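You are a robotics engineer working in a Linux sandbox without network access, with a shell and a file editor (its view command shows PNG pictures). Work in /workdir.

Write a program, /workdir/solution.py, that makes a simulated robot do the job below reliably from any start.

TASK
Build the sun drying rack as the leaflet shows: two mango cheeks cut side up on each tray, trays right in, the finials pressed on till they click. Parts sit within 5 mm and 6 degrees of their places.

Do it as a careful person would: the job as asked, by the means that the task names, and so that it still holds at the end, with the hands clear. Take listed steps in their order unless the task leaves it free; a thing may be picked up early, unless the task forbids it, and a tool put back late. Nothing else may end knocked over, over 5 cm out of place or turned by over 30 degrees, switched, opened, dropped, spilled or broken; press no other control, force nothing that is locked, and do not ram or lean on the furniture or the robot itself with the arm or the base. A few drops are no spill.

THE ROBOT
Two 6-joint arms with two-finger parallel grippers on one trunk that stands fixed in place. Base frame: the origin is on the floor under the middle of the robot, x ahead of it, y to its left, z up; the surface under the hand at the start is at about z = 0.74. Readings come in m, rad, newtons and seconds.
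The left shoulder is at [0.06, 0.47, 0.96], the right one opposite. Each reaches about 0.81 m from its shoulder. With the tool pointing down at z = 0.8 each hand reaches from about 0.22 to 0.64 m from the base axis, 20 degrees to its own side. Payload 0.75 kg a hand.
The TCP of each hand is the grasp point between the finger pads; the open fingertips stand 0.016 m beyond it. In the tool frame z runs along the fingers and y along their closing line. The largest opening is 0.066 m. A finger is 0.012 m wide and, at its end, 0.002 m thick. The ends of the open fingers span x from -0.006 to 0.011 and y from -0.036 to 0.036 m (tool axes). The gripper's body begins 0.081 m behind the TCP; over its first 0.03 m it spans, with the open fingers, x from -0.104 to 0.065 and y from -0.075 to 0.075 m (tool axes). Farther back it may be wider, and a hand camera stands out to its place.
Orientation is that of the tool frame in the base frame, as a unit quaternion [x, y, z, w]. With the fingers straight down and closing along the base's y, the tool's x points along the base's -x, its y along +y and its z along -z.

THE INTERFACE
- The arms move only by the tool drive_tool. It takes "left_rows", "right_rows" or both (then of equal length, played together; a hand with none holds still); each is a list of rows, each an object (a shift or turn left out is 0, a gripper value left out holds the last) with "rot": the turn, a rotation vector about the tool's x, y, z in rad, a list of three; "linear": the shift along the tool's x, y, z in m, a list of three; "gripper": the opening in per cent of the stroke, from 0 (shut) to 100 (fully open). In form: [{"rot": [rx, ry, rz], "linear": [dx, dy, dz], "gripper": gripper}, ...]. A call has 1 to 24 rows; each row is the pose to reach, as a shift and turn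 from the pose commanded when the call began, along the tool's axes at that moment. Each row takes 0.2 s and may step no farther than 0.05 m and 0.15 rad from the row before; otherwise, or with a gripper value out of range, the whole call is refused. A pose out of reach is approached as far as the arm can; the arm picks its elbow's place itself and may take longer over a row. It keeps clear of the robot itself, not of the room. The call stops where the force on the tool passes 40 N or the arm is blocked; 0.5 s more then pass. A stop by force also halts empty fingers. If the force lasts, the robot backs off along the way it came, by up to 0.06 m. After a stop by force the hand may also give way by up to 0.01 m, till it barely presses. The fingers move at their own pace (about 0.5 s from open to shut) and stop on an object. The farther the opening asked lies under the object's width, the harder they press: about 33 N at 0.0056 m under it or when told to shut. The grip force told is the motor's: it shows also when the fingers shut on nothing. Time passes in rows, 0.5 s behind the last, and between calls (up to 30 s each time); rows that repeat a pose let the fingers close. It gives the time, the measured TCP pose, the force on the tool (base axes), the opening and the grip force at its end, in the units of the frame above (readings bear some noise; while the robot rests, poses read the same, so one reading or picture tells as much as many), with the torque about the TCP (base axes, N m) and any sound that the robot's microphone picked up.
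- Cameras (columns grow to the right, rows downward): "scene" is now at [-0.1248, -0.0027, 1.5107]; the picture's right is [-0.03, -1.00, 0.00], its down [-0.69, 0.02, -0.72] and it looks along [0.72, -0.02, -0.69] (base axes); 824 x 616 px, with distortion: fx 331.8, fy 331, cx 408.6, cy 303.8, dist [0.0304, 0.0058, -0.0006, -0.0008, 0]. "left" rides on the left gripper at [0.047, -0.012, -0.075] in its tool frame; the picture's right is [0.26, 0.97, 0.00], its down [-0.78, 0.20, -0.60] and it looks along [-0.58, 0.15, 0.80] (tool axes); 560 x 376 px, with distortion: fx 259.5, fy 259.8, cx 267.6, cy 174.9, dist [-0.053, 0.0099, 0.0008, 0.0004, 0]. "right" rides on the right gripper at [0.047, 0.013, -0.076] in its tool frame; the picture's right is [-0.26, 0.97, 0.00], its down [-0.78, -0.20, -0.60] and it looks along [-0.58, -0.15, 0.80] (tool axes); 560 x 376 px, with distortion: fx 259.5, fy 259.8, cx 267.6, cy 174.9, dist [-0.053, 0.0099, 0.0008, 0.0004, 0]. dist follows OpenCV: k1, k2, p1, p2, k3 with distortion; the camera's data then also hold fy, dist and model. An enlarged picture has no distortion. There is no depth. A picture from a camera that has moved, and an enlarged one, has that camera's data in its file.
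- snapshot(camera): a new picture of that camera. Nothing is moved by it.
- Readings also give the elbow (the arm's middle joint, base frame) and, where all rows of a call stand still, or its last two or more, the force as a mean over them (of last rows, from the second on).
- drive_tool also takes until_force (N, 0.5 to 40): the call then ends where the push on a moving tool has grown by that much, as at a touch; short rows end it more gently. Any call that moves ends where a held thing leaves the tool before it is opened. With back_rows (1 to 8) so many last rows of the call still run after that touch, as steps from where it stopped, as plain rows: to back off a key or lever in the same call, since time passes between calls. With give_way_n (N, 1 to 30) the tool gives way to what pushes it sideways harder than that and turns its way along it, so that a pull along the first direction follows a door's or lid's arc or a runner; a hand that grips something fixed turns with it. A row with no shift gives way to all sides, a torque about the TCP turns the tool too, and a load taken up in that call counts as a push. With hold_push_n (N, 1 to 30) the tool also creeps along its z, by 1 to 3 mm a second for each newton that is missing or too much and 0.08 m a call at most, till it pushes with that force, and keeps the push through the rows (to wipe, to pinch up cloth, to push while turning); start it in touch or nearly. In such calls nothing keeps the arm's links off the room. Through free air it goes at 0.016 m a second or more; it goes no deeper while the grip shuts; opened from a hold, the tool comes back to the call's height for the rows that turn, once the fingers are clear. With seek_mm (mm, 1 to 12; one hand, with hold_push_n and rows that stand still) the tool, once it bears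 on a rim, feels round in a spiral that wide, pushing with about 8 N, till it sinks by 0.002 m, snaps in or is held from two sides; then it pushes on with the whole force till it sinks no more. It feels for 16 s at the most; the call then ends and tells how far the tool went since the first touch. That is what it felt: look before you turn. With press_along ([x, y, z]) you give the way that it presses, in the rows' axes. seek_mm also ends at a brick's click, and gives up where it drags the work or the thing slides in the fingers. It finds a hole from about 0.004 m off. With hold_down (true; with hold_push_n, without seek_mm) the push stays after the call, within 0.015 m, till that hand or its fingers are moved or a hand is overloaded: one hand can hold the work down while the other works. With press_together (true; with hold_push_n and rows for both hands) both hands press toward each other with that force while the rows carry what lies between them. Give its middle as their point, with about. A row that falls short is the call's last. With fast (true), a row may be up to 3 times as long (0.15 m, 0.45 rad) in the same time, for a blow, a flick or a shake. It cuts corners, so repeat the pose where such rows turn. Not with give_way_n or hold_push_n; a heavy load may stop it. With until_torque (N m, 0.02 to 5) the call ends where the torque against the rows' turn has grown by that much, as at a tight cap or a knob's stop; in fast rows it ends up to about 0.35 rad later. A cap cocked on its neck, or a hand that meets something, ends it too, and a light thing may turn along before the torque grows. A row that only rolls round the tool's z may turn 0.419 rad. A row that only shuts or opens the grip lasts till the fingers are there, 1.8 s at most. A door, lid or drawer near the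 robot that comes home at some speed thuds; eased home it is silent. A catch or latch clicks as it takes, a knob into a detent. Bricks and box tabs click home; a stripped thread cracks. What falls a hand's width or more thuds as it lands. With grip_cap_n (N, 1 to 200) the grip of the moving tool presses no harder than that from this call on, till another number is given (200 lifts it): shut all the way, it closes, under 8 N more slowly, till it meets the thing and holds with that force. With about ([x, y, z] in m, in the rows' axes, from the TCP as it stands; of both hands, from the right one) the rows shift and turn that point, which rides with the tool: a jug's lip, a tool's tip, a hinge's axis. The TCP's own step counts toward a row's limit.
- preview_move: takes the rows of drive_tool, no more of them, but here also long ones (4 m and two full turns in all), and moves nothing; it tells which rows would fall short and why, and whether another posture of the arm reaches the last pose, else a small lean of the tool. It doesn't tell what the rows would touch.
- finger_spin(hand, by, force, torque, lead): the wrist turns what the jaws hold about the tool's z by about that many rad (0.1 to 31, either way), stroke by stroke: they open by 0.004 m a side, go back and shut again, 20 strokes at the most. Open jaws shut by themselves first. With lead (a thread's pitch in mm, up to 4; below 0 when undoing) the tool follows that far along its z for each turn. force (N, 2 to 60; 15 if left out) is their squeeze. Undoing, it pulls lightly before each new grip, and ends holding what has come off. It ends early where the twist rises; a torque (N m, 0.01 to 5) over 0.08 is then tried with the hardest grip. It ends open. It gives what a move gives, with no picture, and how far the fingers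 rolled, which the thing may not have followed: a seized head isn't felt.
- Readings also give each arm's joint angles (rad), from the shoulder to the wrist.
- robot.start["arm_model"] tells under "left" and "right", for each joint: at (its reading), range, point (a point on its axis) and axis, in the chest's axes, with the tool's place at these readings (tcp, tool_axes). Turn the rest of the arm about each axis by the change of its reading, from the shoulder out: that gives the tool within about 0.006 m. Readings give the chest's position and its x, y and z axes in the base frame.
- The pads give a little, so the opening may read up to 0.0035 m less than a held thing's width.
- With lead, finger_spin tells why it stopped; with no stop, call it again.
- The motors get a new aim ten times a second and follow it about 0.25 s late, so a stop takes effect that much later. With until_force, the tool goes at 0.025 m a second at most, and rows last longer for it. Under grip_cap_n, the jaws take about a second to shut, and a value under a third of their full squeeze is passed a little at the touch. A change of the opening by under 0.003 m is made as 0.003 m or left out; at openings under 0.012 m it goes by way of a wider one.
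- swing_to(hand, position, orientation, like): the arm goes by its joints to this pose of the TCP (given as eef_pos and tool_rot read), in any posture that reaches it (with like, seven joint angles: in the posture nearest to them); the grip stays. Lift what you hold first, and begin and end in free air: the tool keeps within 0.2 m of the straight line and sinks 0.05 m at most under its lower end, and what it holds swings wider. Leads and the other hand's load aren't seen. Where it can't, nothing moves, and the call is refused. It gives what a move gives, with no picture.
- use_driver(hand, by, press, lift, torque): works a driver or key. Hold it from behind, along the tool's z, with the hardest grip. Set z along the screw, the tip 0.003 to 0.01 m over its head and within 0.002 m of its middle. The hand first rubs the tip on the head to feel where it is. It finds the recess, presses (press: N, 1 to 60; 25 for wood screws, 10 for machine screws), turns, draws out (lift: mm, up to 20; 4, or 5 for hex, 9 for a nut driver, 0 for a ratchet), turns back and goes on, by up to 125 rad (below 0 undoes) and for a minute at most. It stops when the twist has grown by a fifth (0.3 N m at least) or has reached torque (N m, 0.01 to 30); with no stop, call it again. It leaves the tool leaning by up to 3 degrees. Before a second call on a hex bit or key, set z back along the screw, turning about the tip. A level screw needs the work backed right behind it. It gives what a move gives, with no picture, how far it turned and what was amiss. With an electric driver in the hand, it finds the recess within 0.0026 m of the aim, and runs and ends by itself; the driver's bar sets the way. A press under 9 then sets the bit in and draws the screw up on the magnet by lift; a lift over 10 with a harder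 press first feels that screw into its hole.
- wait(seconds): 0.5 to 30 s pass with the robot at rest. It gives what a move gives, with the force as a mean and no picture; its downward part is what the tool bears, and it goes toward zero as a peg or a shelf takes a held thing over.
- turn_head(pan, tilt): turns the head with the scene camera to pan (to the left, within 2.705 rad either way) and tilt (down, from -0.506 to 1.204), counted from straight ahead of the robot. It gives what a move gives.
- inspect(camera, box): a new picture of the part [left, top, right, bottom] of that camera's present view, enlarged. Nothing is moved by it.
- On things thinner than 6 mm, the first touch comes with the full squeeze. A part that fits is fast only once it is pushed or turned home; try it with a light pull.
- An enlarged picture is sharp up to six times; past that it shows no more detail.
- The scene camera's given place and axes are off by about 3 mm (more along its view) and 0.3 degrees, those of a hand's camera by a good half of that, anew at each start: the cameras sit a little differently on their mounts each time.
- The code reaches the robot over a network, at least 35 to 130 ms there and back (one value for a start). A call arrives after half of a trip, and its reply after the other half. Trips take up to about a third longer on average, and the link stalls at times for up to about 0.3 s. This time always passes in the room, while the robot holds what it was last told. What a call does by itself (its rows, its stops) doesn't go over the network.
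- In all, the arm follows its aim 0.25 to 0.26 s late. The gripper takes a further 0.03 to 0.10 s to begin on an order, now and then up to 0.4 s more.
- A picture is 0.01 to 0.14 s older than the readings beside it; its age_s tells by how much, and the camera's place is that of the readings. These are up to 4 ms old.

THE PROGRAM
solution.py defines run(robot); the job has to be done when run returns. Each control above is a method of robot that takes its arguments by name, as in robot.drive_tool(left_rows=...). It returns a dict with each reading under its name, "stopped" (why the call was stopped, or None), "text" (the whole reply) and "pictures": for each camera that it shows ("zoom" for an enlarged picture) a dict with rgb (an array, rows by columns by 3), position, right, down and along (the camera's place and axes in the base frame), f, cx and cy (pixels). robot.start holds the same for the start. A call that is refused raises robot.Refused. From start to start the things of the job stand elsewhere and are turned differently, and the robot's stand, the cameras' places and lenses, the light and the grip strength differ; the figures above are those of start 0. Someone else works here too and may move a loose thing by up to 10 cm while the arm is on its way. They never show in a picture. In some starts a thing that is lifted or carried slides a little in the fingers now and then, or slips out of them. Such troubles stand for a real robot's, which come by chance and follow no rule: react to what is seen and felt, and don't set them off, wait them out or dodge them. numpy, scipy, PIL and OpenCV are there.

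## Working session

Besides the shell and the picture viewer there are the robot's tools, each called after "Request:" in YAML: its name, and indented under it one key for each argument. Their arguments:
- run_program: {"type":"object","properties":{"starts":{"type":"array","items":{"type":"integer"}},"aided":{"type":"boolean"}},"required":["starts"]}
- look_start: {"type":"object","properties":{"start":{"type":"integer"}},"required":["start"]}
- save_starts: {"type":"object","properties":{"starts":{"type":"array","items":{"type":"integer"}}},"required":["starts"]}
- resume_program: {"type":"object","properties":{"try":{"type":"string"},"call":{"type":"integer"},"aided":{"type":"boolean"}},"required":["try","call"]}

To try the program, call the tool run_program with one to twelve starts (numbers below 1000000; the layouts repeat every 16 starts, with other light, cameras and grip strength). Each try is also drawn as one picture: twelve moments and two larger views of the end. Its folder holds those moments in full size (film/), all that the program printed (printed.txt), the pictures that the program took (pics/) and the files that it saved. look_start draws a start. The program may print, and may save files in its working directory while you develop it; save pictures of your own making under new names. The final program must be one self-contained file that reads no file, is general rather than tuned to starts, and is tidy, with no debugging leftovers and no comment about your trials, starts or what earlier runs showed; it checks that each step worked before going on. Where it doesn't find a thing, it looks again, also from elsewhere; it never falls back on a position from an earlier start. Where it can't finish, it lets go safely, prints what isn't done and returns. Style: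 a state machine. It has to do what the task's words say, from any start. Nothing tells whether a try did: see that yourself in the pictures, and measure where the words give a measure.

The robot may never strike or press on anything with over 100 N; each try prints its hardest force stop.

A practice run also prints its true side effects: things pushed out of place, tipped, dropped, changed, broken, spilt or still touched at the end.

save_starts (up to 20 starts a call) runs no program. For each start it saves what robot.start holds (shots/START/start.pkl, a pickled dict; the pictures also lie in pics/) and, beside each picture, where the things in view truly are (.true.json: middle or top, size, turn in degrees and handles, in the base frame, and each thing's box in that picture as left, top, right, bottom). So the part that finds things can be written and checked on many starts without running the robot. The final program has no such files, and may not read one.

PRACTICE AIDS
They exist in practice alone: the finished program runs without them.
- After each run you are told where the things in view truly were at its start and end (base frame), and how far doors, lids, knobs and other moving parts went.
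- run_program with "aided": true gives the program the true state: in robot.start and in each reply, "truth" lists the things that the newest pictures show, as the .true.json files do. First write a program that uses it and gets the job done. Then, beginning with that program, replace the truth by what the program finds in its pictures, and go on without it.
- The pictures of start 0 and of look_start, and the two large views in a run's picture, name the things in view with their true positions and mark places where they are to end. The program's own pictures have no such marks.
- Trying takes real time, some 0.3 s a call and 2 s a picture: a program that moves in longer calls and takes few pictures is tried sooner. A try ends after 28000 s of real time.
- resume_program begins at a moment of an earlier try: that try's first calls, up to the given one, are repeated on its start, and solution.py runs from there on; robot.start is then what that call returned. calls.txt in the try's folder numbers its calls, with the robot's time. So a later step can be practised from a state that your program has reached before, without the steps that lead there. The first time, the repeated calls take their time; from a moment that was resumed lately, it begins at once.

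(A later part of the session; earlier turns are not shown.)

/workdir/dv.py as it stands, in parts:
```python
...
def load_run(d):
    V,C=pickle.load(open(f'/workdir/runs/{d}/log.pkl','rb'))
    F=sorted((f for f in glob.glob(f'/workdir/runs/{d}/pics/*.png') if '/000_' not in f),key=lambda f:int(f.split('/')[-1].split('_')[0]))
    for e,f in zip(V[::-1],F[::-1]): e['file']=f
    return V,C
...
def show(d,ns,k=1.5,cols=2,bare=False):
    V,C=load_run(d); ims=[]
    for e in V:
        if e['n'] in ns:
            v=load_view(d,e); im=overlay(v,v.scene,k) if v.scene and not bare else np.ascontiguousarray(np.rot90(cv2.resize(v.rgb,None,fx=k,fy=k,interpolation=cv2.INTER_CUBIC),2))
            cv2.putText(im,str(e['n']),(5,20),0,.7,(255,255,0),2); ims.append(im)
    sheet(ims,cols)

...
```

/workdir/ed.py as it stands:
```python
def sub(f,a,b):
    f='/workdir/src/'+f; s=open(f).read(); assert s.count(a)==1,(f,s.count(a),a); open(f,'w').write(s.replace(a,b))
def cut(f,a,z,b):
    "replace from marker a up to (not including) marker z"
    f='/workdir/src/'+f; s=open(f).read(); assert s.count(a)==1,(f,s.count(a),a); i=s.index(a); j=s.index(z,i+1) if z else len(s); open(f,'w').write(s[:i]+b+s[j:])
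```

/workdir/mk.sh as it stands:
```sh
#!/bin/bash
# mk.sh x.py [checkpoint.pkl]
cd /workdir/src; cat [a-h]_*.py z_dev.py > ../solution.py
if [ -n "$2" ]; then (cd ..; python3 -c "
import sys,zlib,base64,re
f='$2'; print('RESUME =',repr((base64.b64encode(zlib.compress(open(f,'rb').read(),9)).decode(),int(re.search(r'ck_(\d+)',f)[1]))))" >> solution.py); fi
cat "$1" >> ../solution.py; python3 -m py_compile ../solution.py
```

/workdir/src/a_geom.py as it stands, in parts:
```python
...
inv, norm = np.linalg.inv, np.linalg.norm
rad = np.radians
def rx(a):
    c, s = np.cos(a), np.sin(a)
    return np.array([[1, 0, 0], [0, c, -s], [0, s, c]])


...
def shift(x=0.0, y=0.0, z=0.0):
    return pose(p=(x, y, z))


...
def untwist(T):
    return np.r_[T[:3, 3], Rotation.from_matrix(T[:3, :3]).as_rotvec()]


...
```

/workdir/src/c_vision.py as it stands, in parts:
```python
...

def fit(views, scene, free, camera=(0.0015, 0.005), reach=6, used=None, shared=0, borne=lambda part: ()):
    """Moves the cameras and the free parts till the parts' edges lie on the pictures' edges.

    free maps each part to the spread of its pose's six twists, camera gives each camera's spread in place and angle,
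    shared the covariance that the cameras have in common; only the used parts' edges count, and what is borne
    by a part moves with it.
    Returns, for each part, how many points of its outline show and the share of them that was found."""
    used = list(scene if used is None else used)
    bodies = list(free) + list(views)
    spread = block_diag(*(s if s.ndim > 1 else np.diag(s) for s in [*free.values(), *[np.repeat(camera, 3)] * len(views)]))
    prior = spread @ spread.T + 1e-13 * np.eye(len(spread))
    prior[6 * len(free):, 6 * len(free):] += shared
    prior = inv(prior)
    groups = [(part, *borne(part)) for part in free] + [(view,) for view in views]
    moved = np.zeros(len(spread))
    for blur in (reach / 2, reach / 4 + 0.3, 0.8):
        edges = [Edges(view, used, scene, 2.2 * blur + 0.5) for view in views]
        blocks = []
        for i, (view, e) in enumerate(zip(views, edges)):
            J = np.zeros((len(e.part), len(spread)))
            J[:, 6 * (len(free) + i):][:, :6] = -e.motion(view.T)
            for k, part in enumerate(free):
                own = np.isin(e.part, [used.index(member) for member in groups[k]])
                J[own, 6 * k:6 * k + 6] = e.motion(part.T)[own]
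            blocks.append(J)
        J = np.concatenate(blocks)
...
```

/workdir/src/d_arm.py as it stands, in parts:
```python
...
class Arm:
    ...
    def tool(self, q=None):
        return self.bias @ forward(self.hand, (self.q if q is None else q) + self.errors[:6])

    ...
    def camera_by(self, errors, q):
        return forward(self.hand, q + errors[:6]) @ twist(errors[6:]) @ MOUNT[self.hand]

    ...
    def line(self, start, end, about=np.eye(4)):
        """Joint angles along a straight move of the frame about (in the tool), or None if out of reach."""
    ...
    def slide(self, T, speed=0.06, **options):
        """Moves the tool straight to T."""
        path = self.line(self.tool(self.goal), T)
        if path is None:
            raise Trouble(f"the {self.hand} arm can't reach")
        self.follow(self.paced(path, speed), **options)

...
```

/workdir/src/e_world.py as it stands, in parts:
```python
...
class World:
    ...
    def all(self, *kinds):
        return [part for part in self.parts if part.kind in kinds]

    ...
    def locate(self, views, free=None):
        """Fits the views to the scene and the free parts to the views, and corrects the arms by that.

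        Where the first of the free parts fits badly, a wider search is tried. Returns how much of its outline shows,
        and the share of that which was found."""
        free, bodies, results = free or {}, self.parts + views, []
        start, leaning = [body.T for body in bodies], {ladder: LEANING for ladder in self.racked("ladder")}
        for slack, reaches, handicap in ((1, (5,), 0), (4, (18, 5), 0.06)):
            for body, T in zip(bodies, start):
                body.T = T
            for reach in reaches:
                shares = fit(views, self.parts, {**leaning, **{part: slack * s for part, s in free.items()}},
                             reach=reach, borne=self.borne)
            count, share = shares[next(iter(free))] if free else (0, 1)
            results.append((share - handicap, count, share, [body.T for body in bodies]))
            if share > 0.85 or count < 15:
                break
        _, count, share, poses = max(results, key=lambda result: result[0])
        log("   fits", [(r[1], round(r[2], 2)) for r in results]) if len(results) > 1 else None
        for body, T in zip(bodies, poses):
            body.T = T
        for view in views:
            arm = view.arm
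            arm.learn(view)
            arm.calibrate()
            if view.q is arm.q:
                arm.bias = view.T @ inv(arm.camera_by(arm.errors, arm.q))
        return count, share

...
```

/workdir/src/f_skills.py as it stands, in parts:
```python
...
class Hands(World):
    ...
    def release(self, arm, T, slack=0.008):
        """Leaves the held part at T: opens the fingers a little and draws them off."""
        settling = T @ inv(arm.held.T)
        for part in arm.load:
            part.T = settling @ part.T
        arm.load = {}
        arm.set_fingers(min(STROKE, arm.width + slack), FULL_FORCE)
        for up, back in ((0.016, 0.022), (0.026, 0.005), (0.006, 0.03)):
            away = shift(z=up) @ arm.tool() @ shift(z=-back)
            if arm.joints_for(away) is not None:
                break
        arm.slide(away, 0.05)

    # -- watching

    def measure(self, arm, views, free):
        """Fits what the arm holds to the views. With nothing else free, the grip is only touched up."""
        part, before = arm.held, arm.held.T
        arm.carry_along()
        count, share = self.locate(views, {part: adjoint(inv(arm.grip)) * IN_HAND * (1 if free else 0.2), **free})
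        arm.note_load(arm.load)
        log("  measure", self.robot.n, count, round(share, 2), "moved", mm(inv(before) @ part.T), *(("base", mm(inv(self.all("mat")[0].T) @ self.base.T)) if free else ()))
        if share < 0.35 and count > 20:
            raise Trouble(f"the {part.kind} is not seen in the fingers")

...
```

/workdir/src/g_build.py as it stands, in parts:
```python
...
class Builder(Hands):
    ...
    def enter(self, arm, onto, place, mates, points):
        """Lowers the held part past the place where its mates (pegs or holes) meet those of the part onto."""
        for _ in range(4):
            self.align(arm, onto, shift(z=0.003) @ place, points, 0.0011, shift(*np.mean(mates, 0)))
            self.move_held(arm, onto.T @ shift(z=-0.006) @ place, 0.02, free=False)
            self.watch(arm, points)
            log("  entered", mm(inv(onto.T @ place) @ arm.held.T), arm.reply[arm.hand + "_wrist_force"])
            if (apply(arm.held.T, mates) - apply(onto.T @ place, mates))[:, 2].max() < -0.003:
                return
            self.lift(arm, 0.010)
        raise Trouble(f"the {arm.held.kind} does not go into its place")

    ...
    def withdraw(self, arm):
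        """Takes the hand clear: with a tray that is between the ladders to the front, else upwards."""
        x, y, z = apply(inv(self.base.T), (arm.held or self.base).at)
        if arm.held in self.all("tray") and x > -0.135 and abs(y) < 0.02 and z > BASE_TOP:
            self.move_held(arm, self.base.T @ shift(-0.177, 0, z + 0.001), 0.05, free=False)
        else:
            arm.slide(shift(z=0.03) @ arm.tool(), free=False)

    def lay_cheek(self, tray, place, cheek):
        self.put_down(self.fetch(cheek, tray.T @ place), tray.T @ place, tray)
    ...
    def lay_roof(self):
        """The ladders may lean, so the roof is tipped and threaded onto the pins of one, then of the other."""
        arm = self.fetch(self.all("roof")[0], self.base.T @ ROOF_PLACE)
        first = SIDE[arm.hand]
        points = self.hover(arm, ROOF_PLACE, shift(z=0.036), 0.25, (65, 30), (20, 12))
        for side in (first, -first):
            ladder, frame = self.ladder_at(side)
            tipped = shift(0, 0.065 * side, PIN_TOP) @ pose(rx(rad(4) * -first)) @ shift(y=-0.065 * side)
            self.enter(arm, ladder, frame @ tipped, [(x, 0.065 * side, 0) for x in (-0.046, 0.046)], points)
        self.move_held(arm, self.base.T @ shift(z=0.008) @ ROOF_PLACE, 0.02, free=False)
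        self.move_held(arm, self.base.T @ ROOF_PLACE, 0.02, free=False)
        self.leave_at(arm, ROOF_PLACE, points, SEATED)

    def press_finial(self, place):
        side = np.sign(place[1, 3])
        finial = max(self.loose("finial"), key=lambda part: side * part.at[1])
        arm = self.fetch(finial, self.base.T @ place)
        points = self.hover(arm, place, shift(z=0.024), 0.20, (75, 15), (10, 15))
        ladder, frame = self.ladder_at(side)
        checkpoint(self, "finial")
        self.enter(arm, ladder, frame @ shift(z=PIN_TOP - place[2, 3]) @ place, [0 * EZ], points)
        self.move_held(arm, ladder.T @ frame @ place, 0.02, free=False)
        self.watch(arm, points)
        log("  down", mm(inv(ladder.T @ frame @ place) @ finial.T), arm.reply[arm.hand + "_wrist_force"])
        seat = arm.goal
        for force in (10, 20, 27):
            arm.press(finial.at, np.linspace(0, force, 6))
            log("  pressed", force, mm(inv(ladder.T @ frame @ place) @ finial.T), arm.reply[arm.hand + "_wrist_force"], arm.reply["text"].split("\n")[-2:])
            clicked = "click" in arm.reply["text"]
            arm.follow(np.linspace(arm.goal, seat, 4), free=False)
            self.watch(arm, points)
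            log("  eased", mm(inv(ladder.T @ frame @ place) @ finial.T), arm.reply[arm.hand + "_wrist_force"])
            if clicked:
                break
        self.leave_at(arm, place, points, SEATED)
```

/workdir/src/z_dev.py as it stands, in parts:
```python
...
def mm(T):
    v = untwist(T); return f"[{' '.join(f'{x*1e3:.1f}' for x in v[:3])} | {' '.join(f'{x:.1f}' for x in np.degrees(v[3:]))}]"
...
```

View /workdir/pics/a.png

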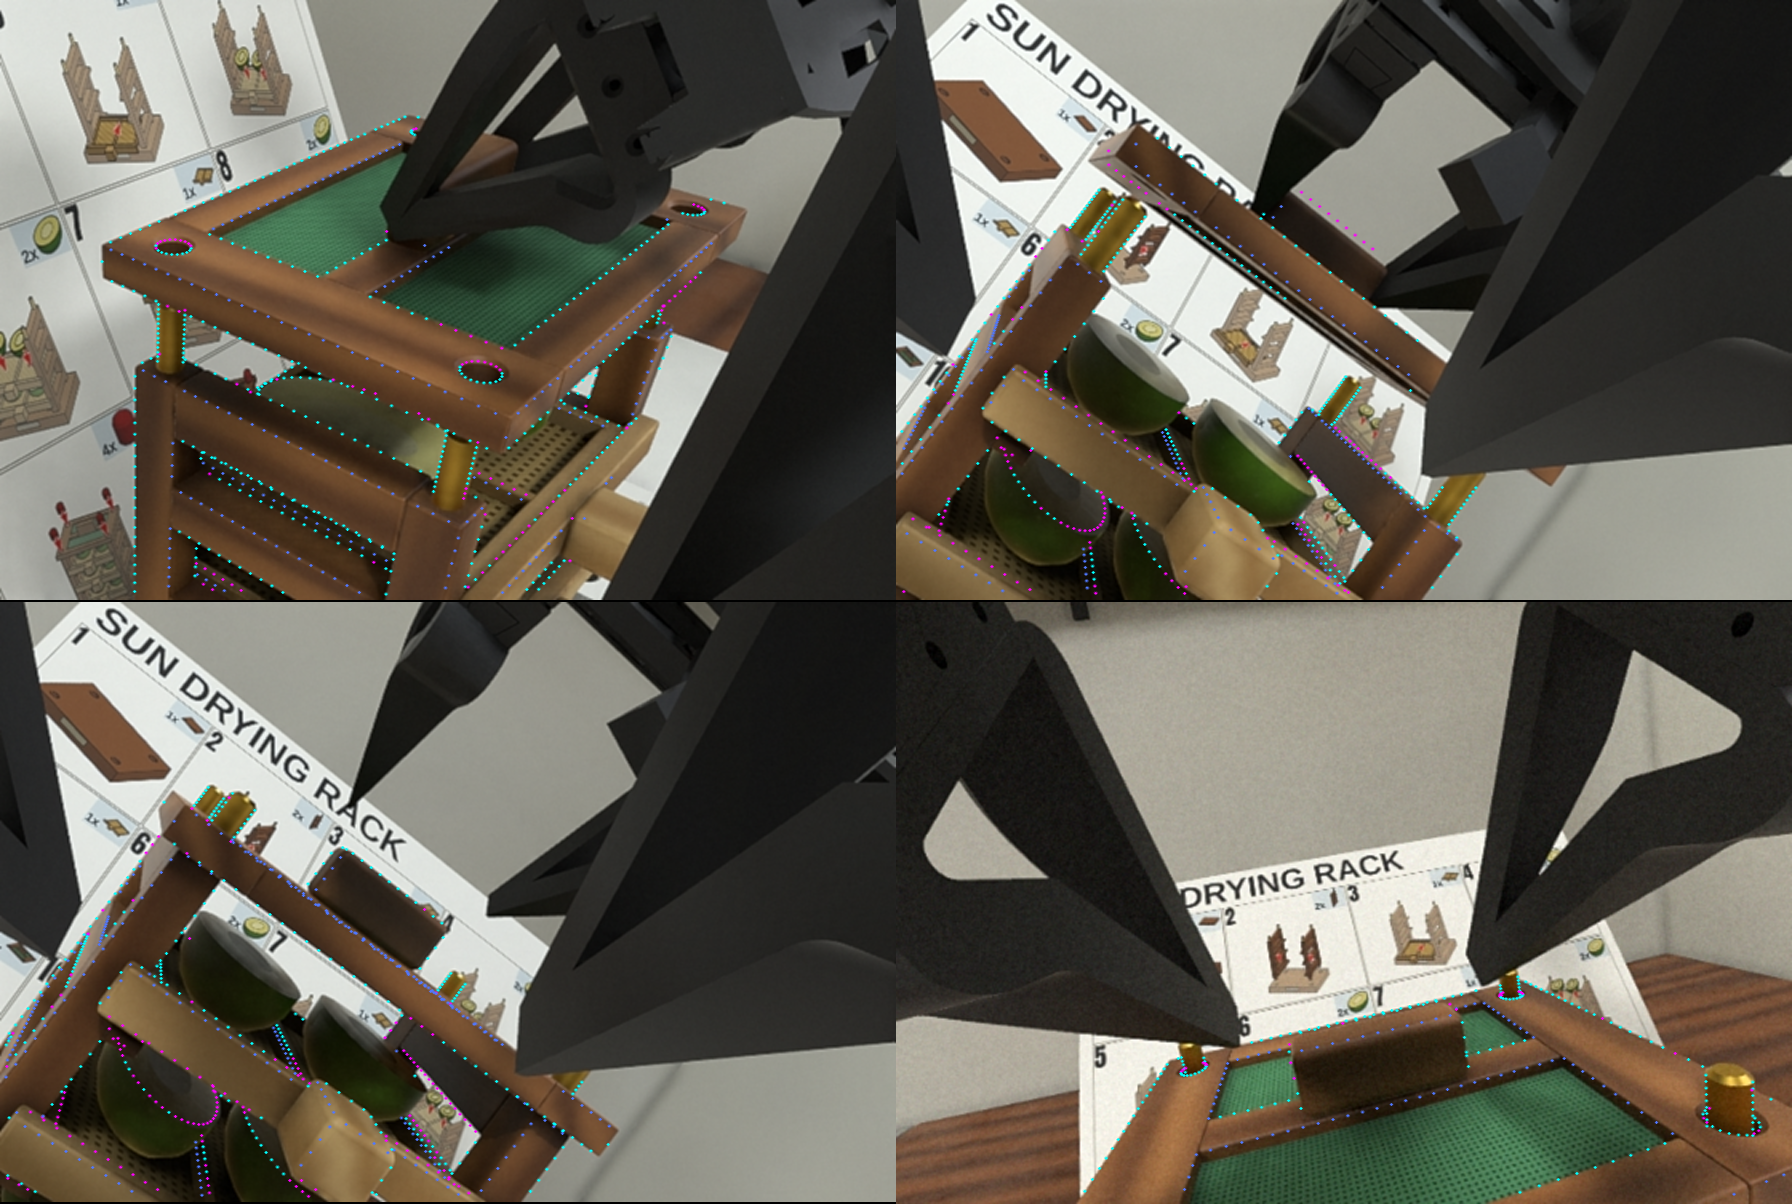

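```bash
cd /workdir && cat > e1.py <<'E'
from ed import *
sub('c_vision.py','used=None, shared=0, borne=lambda part: ()):','used=None, shared=0, borne=lambda part: (), anchors=None):')
sub('c_vision.py','''    free maps each part to the spread of its pose's six twists, camera gives each camera's spread in place and angle,
    shared the covariance that the cameras have in common; only the used parts' edges count, and what is borne
    by a part moves with it.''','''    free maps each part to the spread of its pose's six twists, camera gives each camera's spread in place and angle
    round its anchor (where it is, if there are none), shared the covariance that the cameras have in common;
    only the used parts' edges count, and what is borne by a part moves with it.''')
sub('c_vision.py','''    moved = np.zeros(len(spread))
''','''    moved = np.zeros(len(spread))
    if anchors:
        moved[6 * len(free):] = np.ravel([untwist(inv(T) @ view.T) for T, view in zip(anchors, views)])
''')
sub('e_world.py','''        for slack, reaches, handicap in''','''        anchors = [view.arm.camera_by(view.arm.errors, view.q) for view in views]
        for slack, reaches, handicap in''')
sub('e_world.py','reach=reach, borne=self.borne)','reach=reach, borne=self.borne, anchors=anchors)')
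sub('g_build.py','shift(z=-0.006) @ place, 0.02','shift(z=-0.008) @ place, 0.02')
sub('g_build.py','.max() < -0.003:','.max() < -0.0035:')
sub('g_build.py','0.25, (65, 30), (20, 12))','0.25, (65, 30))')
sub('g_build.py','rx(rad(4) * -first)','rx(rad(5) * -first)')
sub('g_build.py','0.20, (75, 15), (10, 15))','0.20, (75, 20))')
sub('g_build.py','''        else:
            arm.slide(shift(z=0.03) @ arm.tool(), free=False)
''','''        else:
            self.back_off(arm, (0.03, 0), (0.02, 0.015), (0.01, 0.025), free=False)
''')
cut('f_skills.py','''        for up, back in ((0.016, 0.022), (0.026, 0.005), (0.006, 0.03)):''','    # -- watching','''        self.back_off(arm, (0.016, 0.022), (0.026, 0.005), (0.006, 0.03))

    @staticmethod
    def back_off(arm, *steps, **options):
        """Takes the first of the steps (up, and back along the tool) that is in reach."""
        for up, back in steps:
            away = shift(z=up) @ arm.tool() @ shift(z=-back)
            if arm.line(arm.tool(arm.goal), away):
                return arm.slide(away, 0.05, **options)

''')
sub('f_skills.py','''*(("base", mm(inv(self.all("mat")[0].T) @ self.base.T)) if free else ()))''','''"bias", mm(inv(arm.tool()) @ inv(arm.bias) @ arm.tool()), *(("base", mm(inv(self.all("mat")[0].T) @ self.base.T)) if free else ()))''')
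sub('e_world.py','[(r[1], round(r[2], 2)) for r in results]','[(r[1], round(float(r[2]), 2)) for r in results]')
E
python3 e1.py && ./mk.sh x5.py runs/018_start12/ck_0644_lay_roof.pkl && cat src/x5.py | head -3
```

```text
def run(robot):
    w = restore(robot, *RESUME) if RESUME else Job(Tap(robot)); tap = w.robot
    if type(w) is not Job:
```

Request:
resume_program:
  try: "runs/018_start12"
  call: 644

```text
start 12: the program ran to its end; ended at 1168 s after 225 calls; force stops 0; side effects: rack roof is still touched; picture: runs/019_start12/film.png
truly, at the start (base frame, m): ladder side middle [0.575, -0.157, 0.842], turned -90.0 degrees; ladder side middle [0.575, -0.222, 0.842], turned -90.0 degrees; cane tray middle [0.573, 0.168, 0.757], turned -90.0 degrees; mango cheek middle [0.419, -0.067, 0.759], turned -78.0 degrees; mango cheek middle [0.438, -0.16, 0.759], turned -63.0 degrees; cane tray middle [0.573, 0.333, 0.757], turned -90.0 degrees; mango cheek middle [0.372, -0.287, 0.759], turned 5.0 degrees; mango cheek middle [0.447, -0.287, 0.759], turned 0.0 degrees; cane tray middle [0.411, 0.333, 0.757], turned -90.0 degrees; mango cheek middle [0.372, -0.392, 0.759], turned 10.0 degrees; mango cheek middle [0.447, -0.392, 0.759], turned 5.0 degrees; net roof middle [0.575, -0.359, 0.763], turned -90.0 degrees; red finial middle [0.375, 0.208, 0.758], turned -90.0 degrees; red finial middle [0.455, 0.237, 0.758], turned -58.0 degrees; red finial middle [0.381, 0.083, 0.758], turned 162.0 degrees; red finial middle [0.462, 0.123, 0.758], turned 39.0 degrees
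truly, at the end (base frame, m): ladder side middle [0.577, 0.06, 0.85], turned -97.0 degrees; ladder side middle [0.562, -0.057, 0.851], turned 83.0 degrees; cane tray middle [0.552, 0.003, 0.795], turned -97.0 degrees; cane tray middle [0.41, -0.336, 0.757], turned -66.0 degrees; mango cheek middle [0.569, -0.024, 0.847], turned 86.0 degrees; mango cheek middle [0.569, 0.029, 0.847], turned -95.0 degrees; cane tray middle [0.552, 0.003, 0.841], turned -97.0 degrees; mango cheek middle [0.438, -0.36, 0.763], turned 106.0 degrees; mango cheek middle [0.408, -0.304, 0.763], turned 99.0 degrees; net roof middle [0.581, -0.36, 0.783], turned -90.0 degrees; red finial middle [0.375, 0.208, 0.758], turned -90.0 degrees; red finial middle [0.531, 0.188, 0.758], turned -57.0 degrees; red finial middle [0.381, 0.083, 0.758], turned 162.0 degrees; red finial middle [0.462, 0.123, 0.758], turned 39.0 degrees; rack work board middle [0.49, -0.017, 0.752], turned -90.0 degrees; rack plinth middle [0.569, 0.0, 0.76], turned -97.0 degrees
trouble 653 lay_roof the fingers missed the roof
trouble 655 recover the right arm was stopped: out of reach
trouble 765 lay_roof the roof does not go into its place
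trouble 853 lay_roof the roof does not go into its place
trouble 857 put_back the right arm can't reach
trouble 860 put_back the right arm can't reach
trouble 863 put_back the right arm can't reach
trouble 866 put_back the right arm can't reach
trouble 869 put_back the right arm can't reach
ended by Trouble("the right arm can't reach")
```

```bash
cd /workdir; ls runs | tail -3; head -3 runs/018_start12/calls.txt | cut -c1-200; grep -n -E "^ *(483|484|492|493|643|644|645)\b" runs/018_start12/calls.txt | cut -c1-200; wc -l runs/018_start12/calls.txt runs/019_start12/calls.txt; grep -n -E "^ *(483|484|492|493|643|644|645)\b" runs/019_start12/calls.txt | cut -c1-200; head -20 runs/019_start12/log.txt | cut -c1-220
```

```text
017_start12
018_start12
019_start12
1 2.9 s drive_tool
2 5.3 s drive_tool
3 7.6 s drive_tool
483:483 676.5 s snapshot
484:484 682.1 s drive_tool
492:492 696.3 s drive_tool
493:493 697.8 s drive_tool
643:643 924.6 s drive_tool
644:644 924.6 s inspect
645:645 930.8 s drive_tool
  752 runs/018_start12/calls.txt
  869 runs/019_start12/calls.txt
 1621 total
483:483 676.5 s snapshot
484:484 682.1 s drive_tool
492:492 696.7 s drive_tool
493:493 698.3 s drive_tool
643:643 935.9 s drive_tool
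644:644 935.9 s inspect
645:645 941.3 s drive_tool
== checkpoint 644 lay_roof t 924.6 194
pick roof right grasp [-6.9 0.0 29.4 | 0.0 130.0 0.0]
  recheck 646 roof 0 0.0 [-0.0 0.0 0.0 | -0.0 -0.0 -0.0]
  at grasp [-81.1 198.5 -79.8 | 1.7 8.2 0.4]
  closed 0.0 17.5 [-80.4 198.3 -79.6 | 1.6 8.5 0.4]
TROUBLE 653 the fingers missed the roof
== checkpoint 653 recover t 949.1 202
   # 655 955.8 ['right hand out of reach, approached as far as the arm can: row 3 (row 3: the arm is stretched; short by 0.009 m and 0.0 rad)']
TROUBLE 655 the right arm was stopped: out of reach
== checkpoint 655 recover t 955.8 206
== checkpoint 655 search t 955.8 206
  guess roof [579.2 -350.7 748.1 | -0.1 -0.0 1.0] 447 [0.98]
== checkpoint 665 lay_roof t 976.7 220
pick roof right grasp [-6.9 0.0 29.4 | 0.0 130.0 0.0]
   fits [(72, 0.76), (71, 0.76)]
  recheck 667 roof 72 0.76 [-1.9 -1.6 0.0 | -0.0 0.0 -0.2]
  at grasp [0.9 -0.6 -0.2 | 0.1 0.3 0.4]
  closed 0.0472 24.2 [-1.1 0.5 -0.5 | -0.2 0.1 0.1]
   fits [(137, 0.61), (165, 0.84)]
  measure 678 165 0.84 moved [8.0 -0.2 0.7 | -0.2 0.4 0.0] bias [0.1 0.3 -0.3 | 0.0 0.0 -0.0] base [-1.9 1.9 0.0 | 0.0 0.0 -1.6]
```

View /workdir/runs/019_start12/film.png

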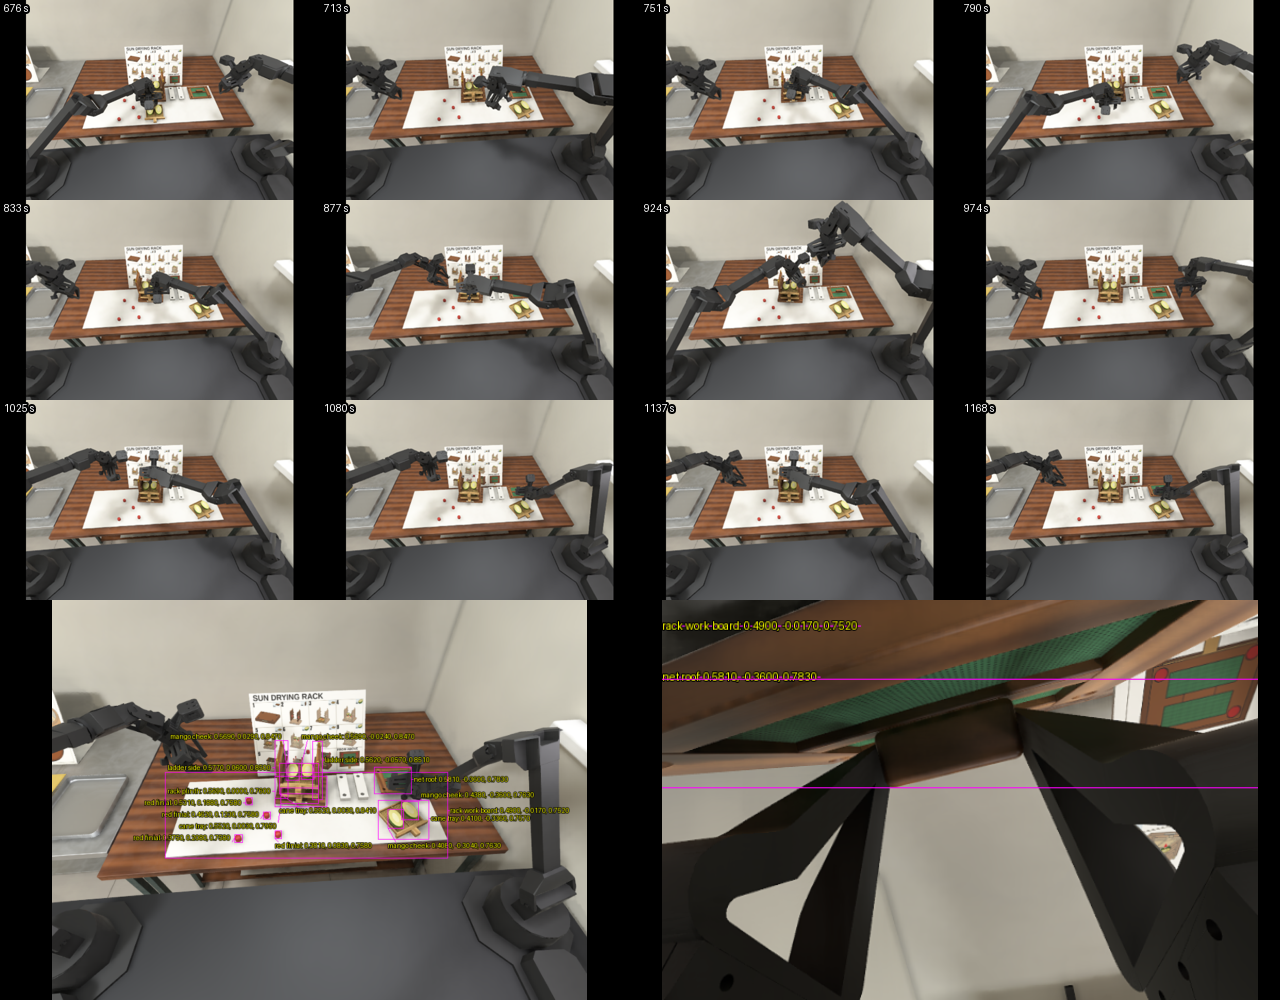

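```bash
cd /workdir; ls runs/016_start5 | tail -12; ./mk.sh x5.py $(ls runs/016_start5/ck_0591*)
```

```text
ck_0520_search.pkl
ck_0524_slide_in.pkl
ck_0557_draw_out.pkl
ck_0572_lay_cheek.pkl
ck_0591_lay_cheek.pkl
film
film.png
log.pkl
log.txt
pics
printed.txt
solution.py
```

Request:
resume_program:
  try: "runs/016_start5"
  call: 591

```text
start 5: the program ran to its end; ended at 1336 s after 438 calls; force stops 1, the hardest at 40 N; side effects: rack tray1 on the floor; rack cheek4 on the floor; rack finial0 is still touched; rack tray1 is still touched; picture: runs/020_start5/film.png
truly, at the start (base frame, m): ladder side middle [0.625, -0.207, 0.842], turned -90.0 degrees; ladder side middle [0.625, -0.272, 0.842], turned -90.0 degrees; cane tray middle [0.623, 0.118, 0.757], turned -90.0 degrees; mango cheek middle [0.391, -0.181, 0.759], turned 55.0 degrees; mango cheek middle [0.497, -0.232, 0.759], turned -5.0 degrees; cane tray middle [0.623, 0.283, 0.757], turned -90.0 degrees; mango cheek middle [0.422, -0.337, 0.759], turned 5.0 degrees; mango cheek middle [0.497, -0.337, 0.759], turned 0.0 degrees; cane tray middle [0.461, 0.283, 0.757], turned -90.0 degrees; mango cheek middle [0.411, -0.435, 0.759], turned -25.0 degrees; mango cheek middle [0.497, -0.442, 0.759], turned 5.0 degrees; net roof middle [0.662, -0.411, 0.763], turned -157.0 degrees; red finial middle [0.411, 0.166, 0.758], turned -117.0 degrees; red finial middle [0.485, 0.158, 0.758], turned -90.0 degrees; red finial middle [0.447, -0.009, 0.758], turned -87.0 degrees; red finial middle [0.514, 0.065, 0.758], turned -87.0 degrees
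truly, at the end (base frame, m): ladder side middle [0.62, -0.007, 0.851], turned -90.0 degrees; ladder side middle [0.621, -0.127, 0.85], turned 90.0 degrees; cane tray middle [0.533, -0.066, 0.78], turned -91.0 degrees; mango cheek middle [0.521, -0.04, 0.785], turned 88.0 degrees; mango cheek middle [0.523, -0.097, 0.788], turned 87.0 degrees; mango cheek middle [0.454, -0.11, 0.786], turned 70.0 degrees; mango cheek middle [0.394, -0.033, 0.759], turned 76.0 degrees; cane tray middle [0.465, -0.077, 0.788], turned -97.0 degrees; net roof middle [0.62, -0.067, 0.937], turned -90.0 degrees; red finial middle [0.665, 0.002, 0.953], turned -174.0 degrees; red finial middle [0.485, 0.158, 0.758], turned -90.0 degrees; red finial middle [0.658, -0.094, 0.938], turned 4.0 degrees; red finial middle [0.667, -0.132, 0.942], turned 75.0 degrees; rack plinth middle [0.62, -0.067, 0.76], turned -90.0 degrees; sun drying rack leaflet middle [0.845, -0.035, 0.873], turned -86.0 degrees; rack work board middle [0.54, -0.067, 0.752], turned -90.0 degrees
trouble 766 press_finial the finial is not in its place
trouble 820 press_finial the right arm was stopped: stopped in row 1 (right hand): the force on the tool passed its limit at 40 N (the readings are from after the stop); the commanded pose is now the measured one
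trouble 822 put_back the finial slipped out of the fingers
trouble 833 search a finial was not found
trouble 875 press_finial the finial is not where it was
trouble 919 press_finial the finial is not seen in the fingers
trouble 944 press_finial the finial is not seen in the fingers
trouble 953 put_back the finial is not where it was
trouble 1029 press_finial the left arm can't reach
ended by Trouble("the left arm can't reach")
```

```bash
cd /workdir && awk '/lay_roof/,/checkpoint 833/' runs/020_start5/log.txt | grep -v "fits" | cut -c1-200 | sed 's/ bias.*|[^]]*\]//' | head -100
```

```text
== checkpoint 645 lay_roof t 853.0 896
pick roof right grasp [-0.0 -0.5 30.7 | -119.3 119.3 15.7]
  recheck 647 roof 44 0.84 [0.2 0.9 0.0 | 0.0 0.0 0.0]
  at grasp [1.2 -0.9 -0.1 | -0.1 0.1 0.1]
  closed 0.0133 28.1 [1.8 -0.9 0.7 | -0.1 0.2 0.1]
  bare 655 4819 4819 0
  measure 657 29 1.0 moved [0.2 -0.4 0.1 | 0.1 0.0 0.0]
  lowered [-0.7 -0.7 0.3 | -0.2 -0.1 0.4] [2.3, -0.8, 8.1]
  recheck 662 roof 43 1.0 [0.0 -0.5 0.0 | 0.0 0.0 0.4]
  put [-0.7 -1.3 0.0 | 0.0 0.0 0.8]
pick roof right grasp [-8.5 0.0 28.2 | 0.0 120.0 0.0]
  recheck 665 roof 72 0.79 [-0.7 -0.4 0.0 | -0.0 -0.0 -0.2]
  at grasp [-1.0 -0.0 -0.4 | -0.2 0.1 0.0]
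  closed 0.0472 28.0 [-1.1 0.4 0.9 | -0.3 0.0 -0.1]
  measure 674 169 0.87 moved [0.3 -0.6 0.8 | -0.1 -0.3 -0.3]
  measure 680 172 0.82 moved [-0.4 0.1 -0.6 | -0.2 0.0 0.2]
  align [0.2 -0.7 1.2 | 0.1 -0.0 -0.0] ['[-1.1 65.8 10.4 | 0.2 -0.1 0.2]', '[-1.6 -64.2 10.8 | 0.4 0.1 180.0]']
  measure 686 169 0.84 moved [-0.1 0.1 0.3 | 0.1 -0.1 0.0]
  align [-0.1 0.1 -0.8 | 0.1 -0.1 -0.1] ['[-1.1 65.8 10.4 | 0.3 -0.1 0.2]', '[-1.7 -64.2 10.8 | 0.4 0.1 180.0]']
  measure 689 169 0.87 moved [0.3 0.1 0.3 | -0.1 -0.0 -0.0]
  entered [-1.0 -1.2 -8.2 | -0.4 0.2 0.5] [2.0, 4.2, 3.2]
  measure 695 169 0.87 moved [0.1 0.1 -0.0 | 0.1 0.0 -0.1]
  align [-0.0 -0.9 -0.6 | -0.1 0.0 -0.2] ['[-1.3 65.8 10.4 | 0.3 -0.1 0.2]', '[-1.8 -64.2 10.8 | -0.4 0.3 -180.0]']
  measure 701 170 0.86 moved [-0.6 0.0 -0.4 | -0.0 0.1 0.1]
  align [0.2 0.0 1.3 | 0.2 -0.0 0.1] ['[-1.3 65.9 10.4 | 0.3 -0.1 0.2]', '[-1.9 -64.2 10.8 | -0.4 -0.0 -180.0]']
  measure 706 168 0.85 moved [0.2 0.1 0.2 | 0.0 -0.0 -0.0]
  align [0.0 0.0 0.2 | -0.3 -0.2 -0.3] ['[-1.3 65.9 10.4 | 0.3 -0.1 0.2]', '[-1.9 -64.2 10.8 | -0.4 0.1 -180.0]']
  measure 709 167 0.82 moved [0.2 -0.0 -0.0 | -0.1 0.1 -0.2]
  entered [-0.7 -0.0 -7.4 | -0.1 0.1 0.2] [2.5, 2.8, 2.4]
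  confirm 715 roof 168 0.72 [-0.7 0.6 1.6 | -0.1 -0.2 0.4]
== checkpoint 715 press_finial t 939.3 1034
pick finial right grasp [-7.4 -2.0 20.0 | -17.0 129.1 7.9]
  recheck 717 finial 32 0.94 [-0.8 -0.1 -0.0 | 0.0 0.0 0.0]
  at grasp [-1.0 1.0 -0.0 | -0.3 -0.2 0.1]
  closed 0.0187 28.1 [-1.5 1.4 0.2 | -0.3 -0.3 0.1]
  measure 726 34 0.85 moved [0.0 -0.4 -0.2 | -1.1 0.7 -0.0]
== checkpoint 726 finial t 956.0 1057
  measure 732 32 0.91 moved [-0.1 -0.1 0.4 | -0.1 -0.0 -0.0]
  align [-0.0 0.1 1.3 | 0.0 -0.3 -0.3] ['[-1.5 65.9 10.4 | 0.2 -0.1 0.2]', '[-1.8 -64.2 10.8 | -0.4 0.0 -180.0]']
  measure 738 33 0.7 moved [-0.3 -0.0 -0.4 | -0.0 0.1 0.0]
  align [-0.0 -0.5 -1.6 | 0.0 0.1 -0.0] ['[-1.5 65.9 10.4 | 0.3 -0.1 0.2]', '[-1.7 -64.2 10.8 | -0.4 0.0 -180.0]']
  measure 744 32 0.84 moved [0.1 0.1 0.2 | 0.0 -0.1 0.0]
  align [0.8 -0.5 0.3 | -0.1 -0.0 -0.2] ['[-1.5 65.9 10.4 | 0.4 -0.1 0.2]', '[-1.7 -64.2 10.8 | -0.4 0.0 -180.0]']
  measure 747 32 0.8 moved [1.5 1.0 -0.3 | 2.2 -0.6 -0.0]
  entered [0.6 -0.1 -9.8 | 1.9 -0.5 0.2] [-1.7, -2.3, 3.4]
  measure 750 31 0.84 moved [-0.2 -0.1 -0.3 | -0.0 0.1 -0.0]
  down [0.5 -0.3 3.3 | 0.3 -0.5 0.1] [-13.1, -9.9, -0.1]
  pressed 10 [0.5 -0.9 3.0 | -0.1 -0.7 0.3] [8.0, 3.9, 15.8] ['chest axes: [[1.0, 0.0, 0.0002], [0.0, 1.0, -0.0001], [-0.0002, 0.0001, 1.0]]', 'head pan, tilt: [-0.269, 0.96]']
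  measure 754 33 0.76 moved [-0.2 -0.1 1.1 | -0.1 0.0 -0.0]
  eased [0.2 0.6 6.0 | 0.1 -0.7 0.2] [8.5, 4.8, -2.1]
   # 755 979.3 ['heard: snap']
  pressed 20 [-1.8 -2.3 -2.0 | -0.1 0.3 -0.2] [10.0, 3.1, 21.2] ['head pan, tilt: [-0.269, 0.96]', 'heard: snap']
  measure 758 28 0.89 moved [1.6 -0.8 1.3 | -0.5 -0.1 -0.1]
  eased [-0.6 0.5 2.8 | -0.7 -0.0 -0.1] [-6.8, -5.7, -7.8]
  pressed 27 [0.2 -2.3 -0.5 | -0.3 0.3 -0.4] [12.9, 6.9, 30.3] ['chest axes: [[1.0, 0.0, 0.0005], [0.0, 1.0, -0.0001], [-0.0005, 0.0001, 1.0]]', 'head pan, tilt: [-0.269, 0.96]']
   # 760 984.9 ['heard: pop']
  measure 762 27 0.87 moved [-1.1 0.8 3.0 | 0.6 0.5 0.2]
  eased [0.2 0.3 8.4 | 0.7 0.1 0.1] [-2.3, -1.4, -5.2]
  confirm 766 finial 61 0.84 [-0.9 2.0 3.9 | 4.0 2.1 -0.1]
TROUBLE 766 the finial is not in its place
== checkpoint 766 recover t 988.4 1141
== checkpoint 766 press_finial t 988.4 1141
pick finial right grasp [-7.4 -2.0 20.0 | -17.0 129.1 7.9]
  recheck 768 finial 32 0.94 [-0.6 0.6 -0.0 | -0.0 0.0 0.0]
  at grasp [1.2 -1.1 0.2 | -0.1 0.1 0.2]
  closed 0.0191 27.7 [0.9 -0.6 1.0 | -0.1 0.2 0.1]
  measure 777 30 0.8 moved [1.8 0.1 -0.4 | 5.0 2.9 -0.3]
== checkpoint 777 finial t 1006.6 1163
  measure 783 30 0.73 moved [-0.7 -0.1 0.2 | -0.0 0.1 -0.0]
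  align [0.6 0.1 6.6 | -0.0 -0.7 0.0] ['[-1.6 65.9 10.4 | 0.6 -0.1 0.2]', '[-1.6 -64.2 10.8 | -0.4 -0.4 -180.0]']
  measure 789 27 0.72 moved [0.1 0.5 4.9 | -0.6 0.3 0.0]
  align [0.5 0.1 6.6 | -0.5 0.0 0.0] ['[-1.6 65.9 10.4 | 0.6 -0.1 0.2]', '[-1.6 -64.2 10.8 | -0.4 -0.4 -180.0]']
   # 792 1019.3 ['heard: snap']
  measure 795 25 0.9 moved [-0.7 -0.5 1.4 | -1.1 -0.9 0.0]
  align [-0.4 0.4 5.7 | -1.2 -1.2 0.0] ['[-1.6 65.9 10.4 | 0.6 -0.1 0.2]', '[-1.6 -64.2 10.8 | -0.4 -0.4 -180.0]']
  measure 801 25 0.92 moved [-0.4 -0.3 2.1 | 0.2 -1.5 0.0]
  align [-0.0 -0.7 5.5 | 0.2 -1.8 0.3] ['[-1.6 65.9 10.4 | 0.5 -0.1 0.2]', '[-1.6 -64.2 10.8 | -0.4 -0.4 -180.0]']
  measure 807 25 0.96 moved [-0.6 -0.1 2.2 | -0.8 -0.9 0.0]
  align [-0.1 -0.2 5.7 | -0.7 -1.2 0.0] ['[-1.6 65.9 10.4 | 0.5 -0.1 0.2]', '[-1.6 -64.2 10.8 | -0.4 -0.4 -180.0]']
  measure 810 27 0.78 moved [-1.2 -0.8 2.8 | -0.3 -1.0 -0.1]
  entered [-0.1 -0.1 8.6 | 0.5 -2.0 -0.2] [2.9, 2.9, 28.9]
  measure 817 20 0.81 moved [-1.4 -0.3 8.0 | 1.0 -4.4 0.1]
  align [-0.9 -0.1 5.7 | 1.5 -4.5 -0.2] ['[-1.6 65.9 10.4 | 0.3 -0.1 0.2]', '[-1.6 -64.2 10.8 | -0.4 -0.4 -180.0]']
   # 820 1039.2 ['stops so far: 1, the hardest at 40 N', 'stopped in row 1 (right hand): the force on the tool passed its limit at 40 N (the readings are from after the stop); the commanded pose is no
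TROUBLE 820 the right arm was stopped: stopped in row 1 (right hand): the force on the tool passed its limit at 40 N (the readings are from after the stop); the commanded pose is now the measured one
== checkpoint 820 recover t 1039.2 1267
   # 821 1040.7 ['stops so far: 1, the hardest at 40 N']
== checkpoint 821 put_back t 1040.7 1273
   # 822 1045.2 ['heard: pop, thud, thud, thud, thud', 'stops so far: 1, the hardest at 40 N', 'stopped in row 15 (right hand): the held thing left the tool; the commanded pose is now the measured one
TROUBLE 822 the finial slipped out of the fingers
== checkpoint 822 recover t 1045.2 1289
   # 823 1046.8 ['stops so far: 1, the hardest at 40 N']
== checkpoint 823 search t 1046.8 1294
   # 824 1050.2 ['stops so far: 1, the hardest at 40 N']
   # 825 1055.9 ['stops so far: 1, the hardest at 40 N']
   # 827 1057.3 ['stops so far: 1, the hardest at 40 N']
   # 829 1061.2 ['stops so far: 1, the hardest at 40 N']
   # 830 1064.7 ['stops so far: 1, the hardest at 40 N']
   # 832 1068.0 ['stops so far: 1, the hardest at 40 N']
TROUBLE 833 a finial was not found
```

View /workdir/runs/020_start5/film.png

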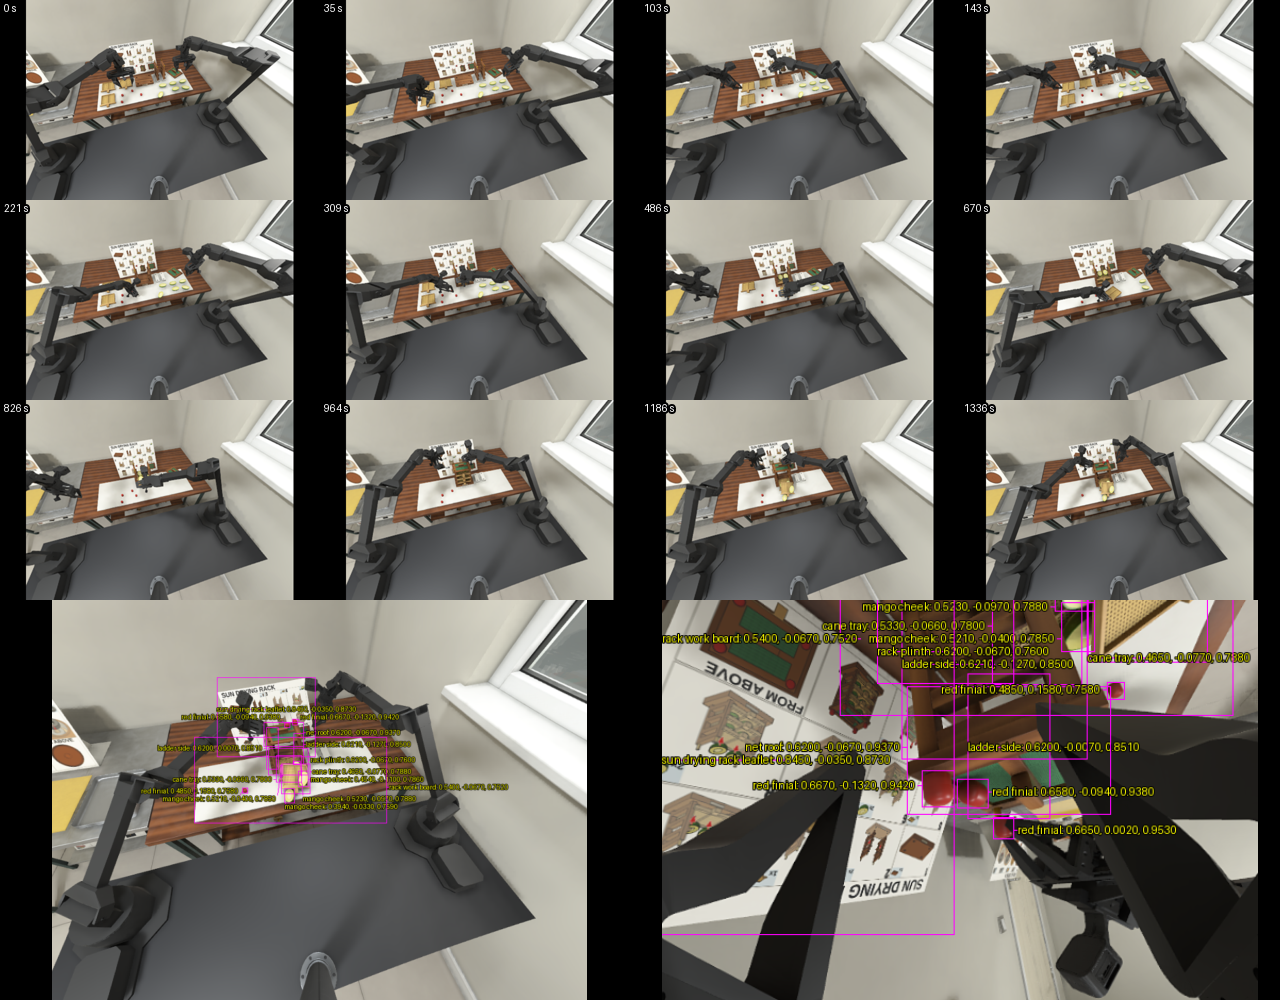

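```bash
cd /workdir; python3 -c "
from dv import *
V,C=load_run('020_start5')
for n,name,kw,r in C:
    if n in (755,822): print(n,{k:v for k,v in r.items() if not k.startswith(('left','right','chest','text'))})
    if 744<n<763 and name=='drive_tool': print(n,np.round(r['right_eef_pos'],4),r['right_wrist_force'],r['right_joint angles'][3],r['right_opening'],len(kw['right_rows']))
show('020_start5',[731,732,757,758],k=1.3,cols=2)
"; awk '/checkpoint 953/,0' runs/020_start5/log.txt | grep -v -E "fits|stops so far" | cut -c1-170 | sed 's/ bias.*|[^]]*\]//' | tail -32 | head -22
```

```text
745 [ 0.665 -0.141  0.95 ] [-1.7, -2.3, 3.4] 1.002 0.0187 5
748 [ 0.665 -0.141  0.95 ] [-13.1, -9.9, -0.1] 0.979 0.0187 5
751 [ 0.665 -0.142  0.95 ] [8.0, 3.9, 15.8] 0.984 0.0187 6
752 [ 0.665 -0.14   0.952] [8.5, 4.8, -2.1] 0.976 0.0187 5
755 {'stopped': None, 't': 979.3, 'head pan, tilt': [-0.269, 0.96], 'heard': 'snap'}
755 [ 0.663 -0.143  0.944] [10.0, 3.1, 21.2] 0.99 0.0187 7
756 [ 0.662 -0.139  0.948] [-6.8, -5.7, -7.8] 0.976 0.0187 5
759 [ 0.663 -0.142  0.944] [12.9, 6.9, 30.3] 0.984 0.0187 7
760 [ 0.664 -0.14   0.95 ] [-2.3, -1.4, -5.2] 0.97 0.0187 5
822 {'stopped': 'stopped in row 15 (right hand): the held thing left the tool; the commanded pose is now the measured one', 't': 1045.2, 'head pan, tilt': [-0.269, 0.96], 'heard': 'pop, thud, thud, thud, thud', 'stops so far': '1, the hardest at 40 N', 'stopped in row 15 (right hand)': 'the held thing left the tool; the commanded pose is now the measured one'}
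  confirm 1016 finial 55 0.58 [-0.2 1.4 2.5 | 0.0 -0.0 0.0]
== checkpoint 1016 press_finial t 1309.3 1675
pick finial left grasp [-6.6 6.6 18.7 | 46.7 112.7 -27.0]
  recheck 1019 finial 24 0.92 [-0.1 -0.0 -0.0 | 0.0 0.0 -0.0]
  at grasp [1.0 0.9 -0.4 | -0.1 0.2 0.3]
  closed 0.0187 28.0 [1.0 0.6 -0.0 | -0.0 0.0 0.2]
  measure 1029 15 0.78 moved [-0.9 -0.4 1.3 | -4.3 -0.3 0.2]
== checkpoint 1029 finial t 1336.1 1720
TROUBLE 1029 the left arm can't reach
Traceback (most recent call last):
  File "solution.py", line 1844, in run
    w.run()
    ~~~~~^^
  File "solution.py", line 1775, in run
    state[0](*state[1:])
    ~~~~~~~~^^^^^^^^^^^^
  File "solution.py", line 1678, in press_finial
    self.enter(arm, ladder, frame @ shift(z=PIN_TOP - place[2, 3]) @ place, [0 * EZ], points)
    ~~~~~~~~~~^^^^^^^^^^^^^^^^^^^^^^^^^^^^^^^^^^^^^^^^^^^^^^^^^^^^^^^^^^^^^^^^^^^^^^^^^^^^^^^
  File "solution.py", line 1537, in enter
    self.align(arm, onto, shift(z=0.003) @ place, points, 0.0011, shift(*np.mean(mates, 0)))
    ~~~~~~~~~~^^^^^^^^^^^^^^^^^^^^^^^^^^^^^^^^^^^^^^^^^^^^^^^^^^^^^^^^^^^^^^^^^^^^^^^^^^^^^^
```

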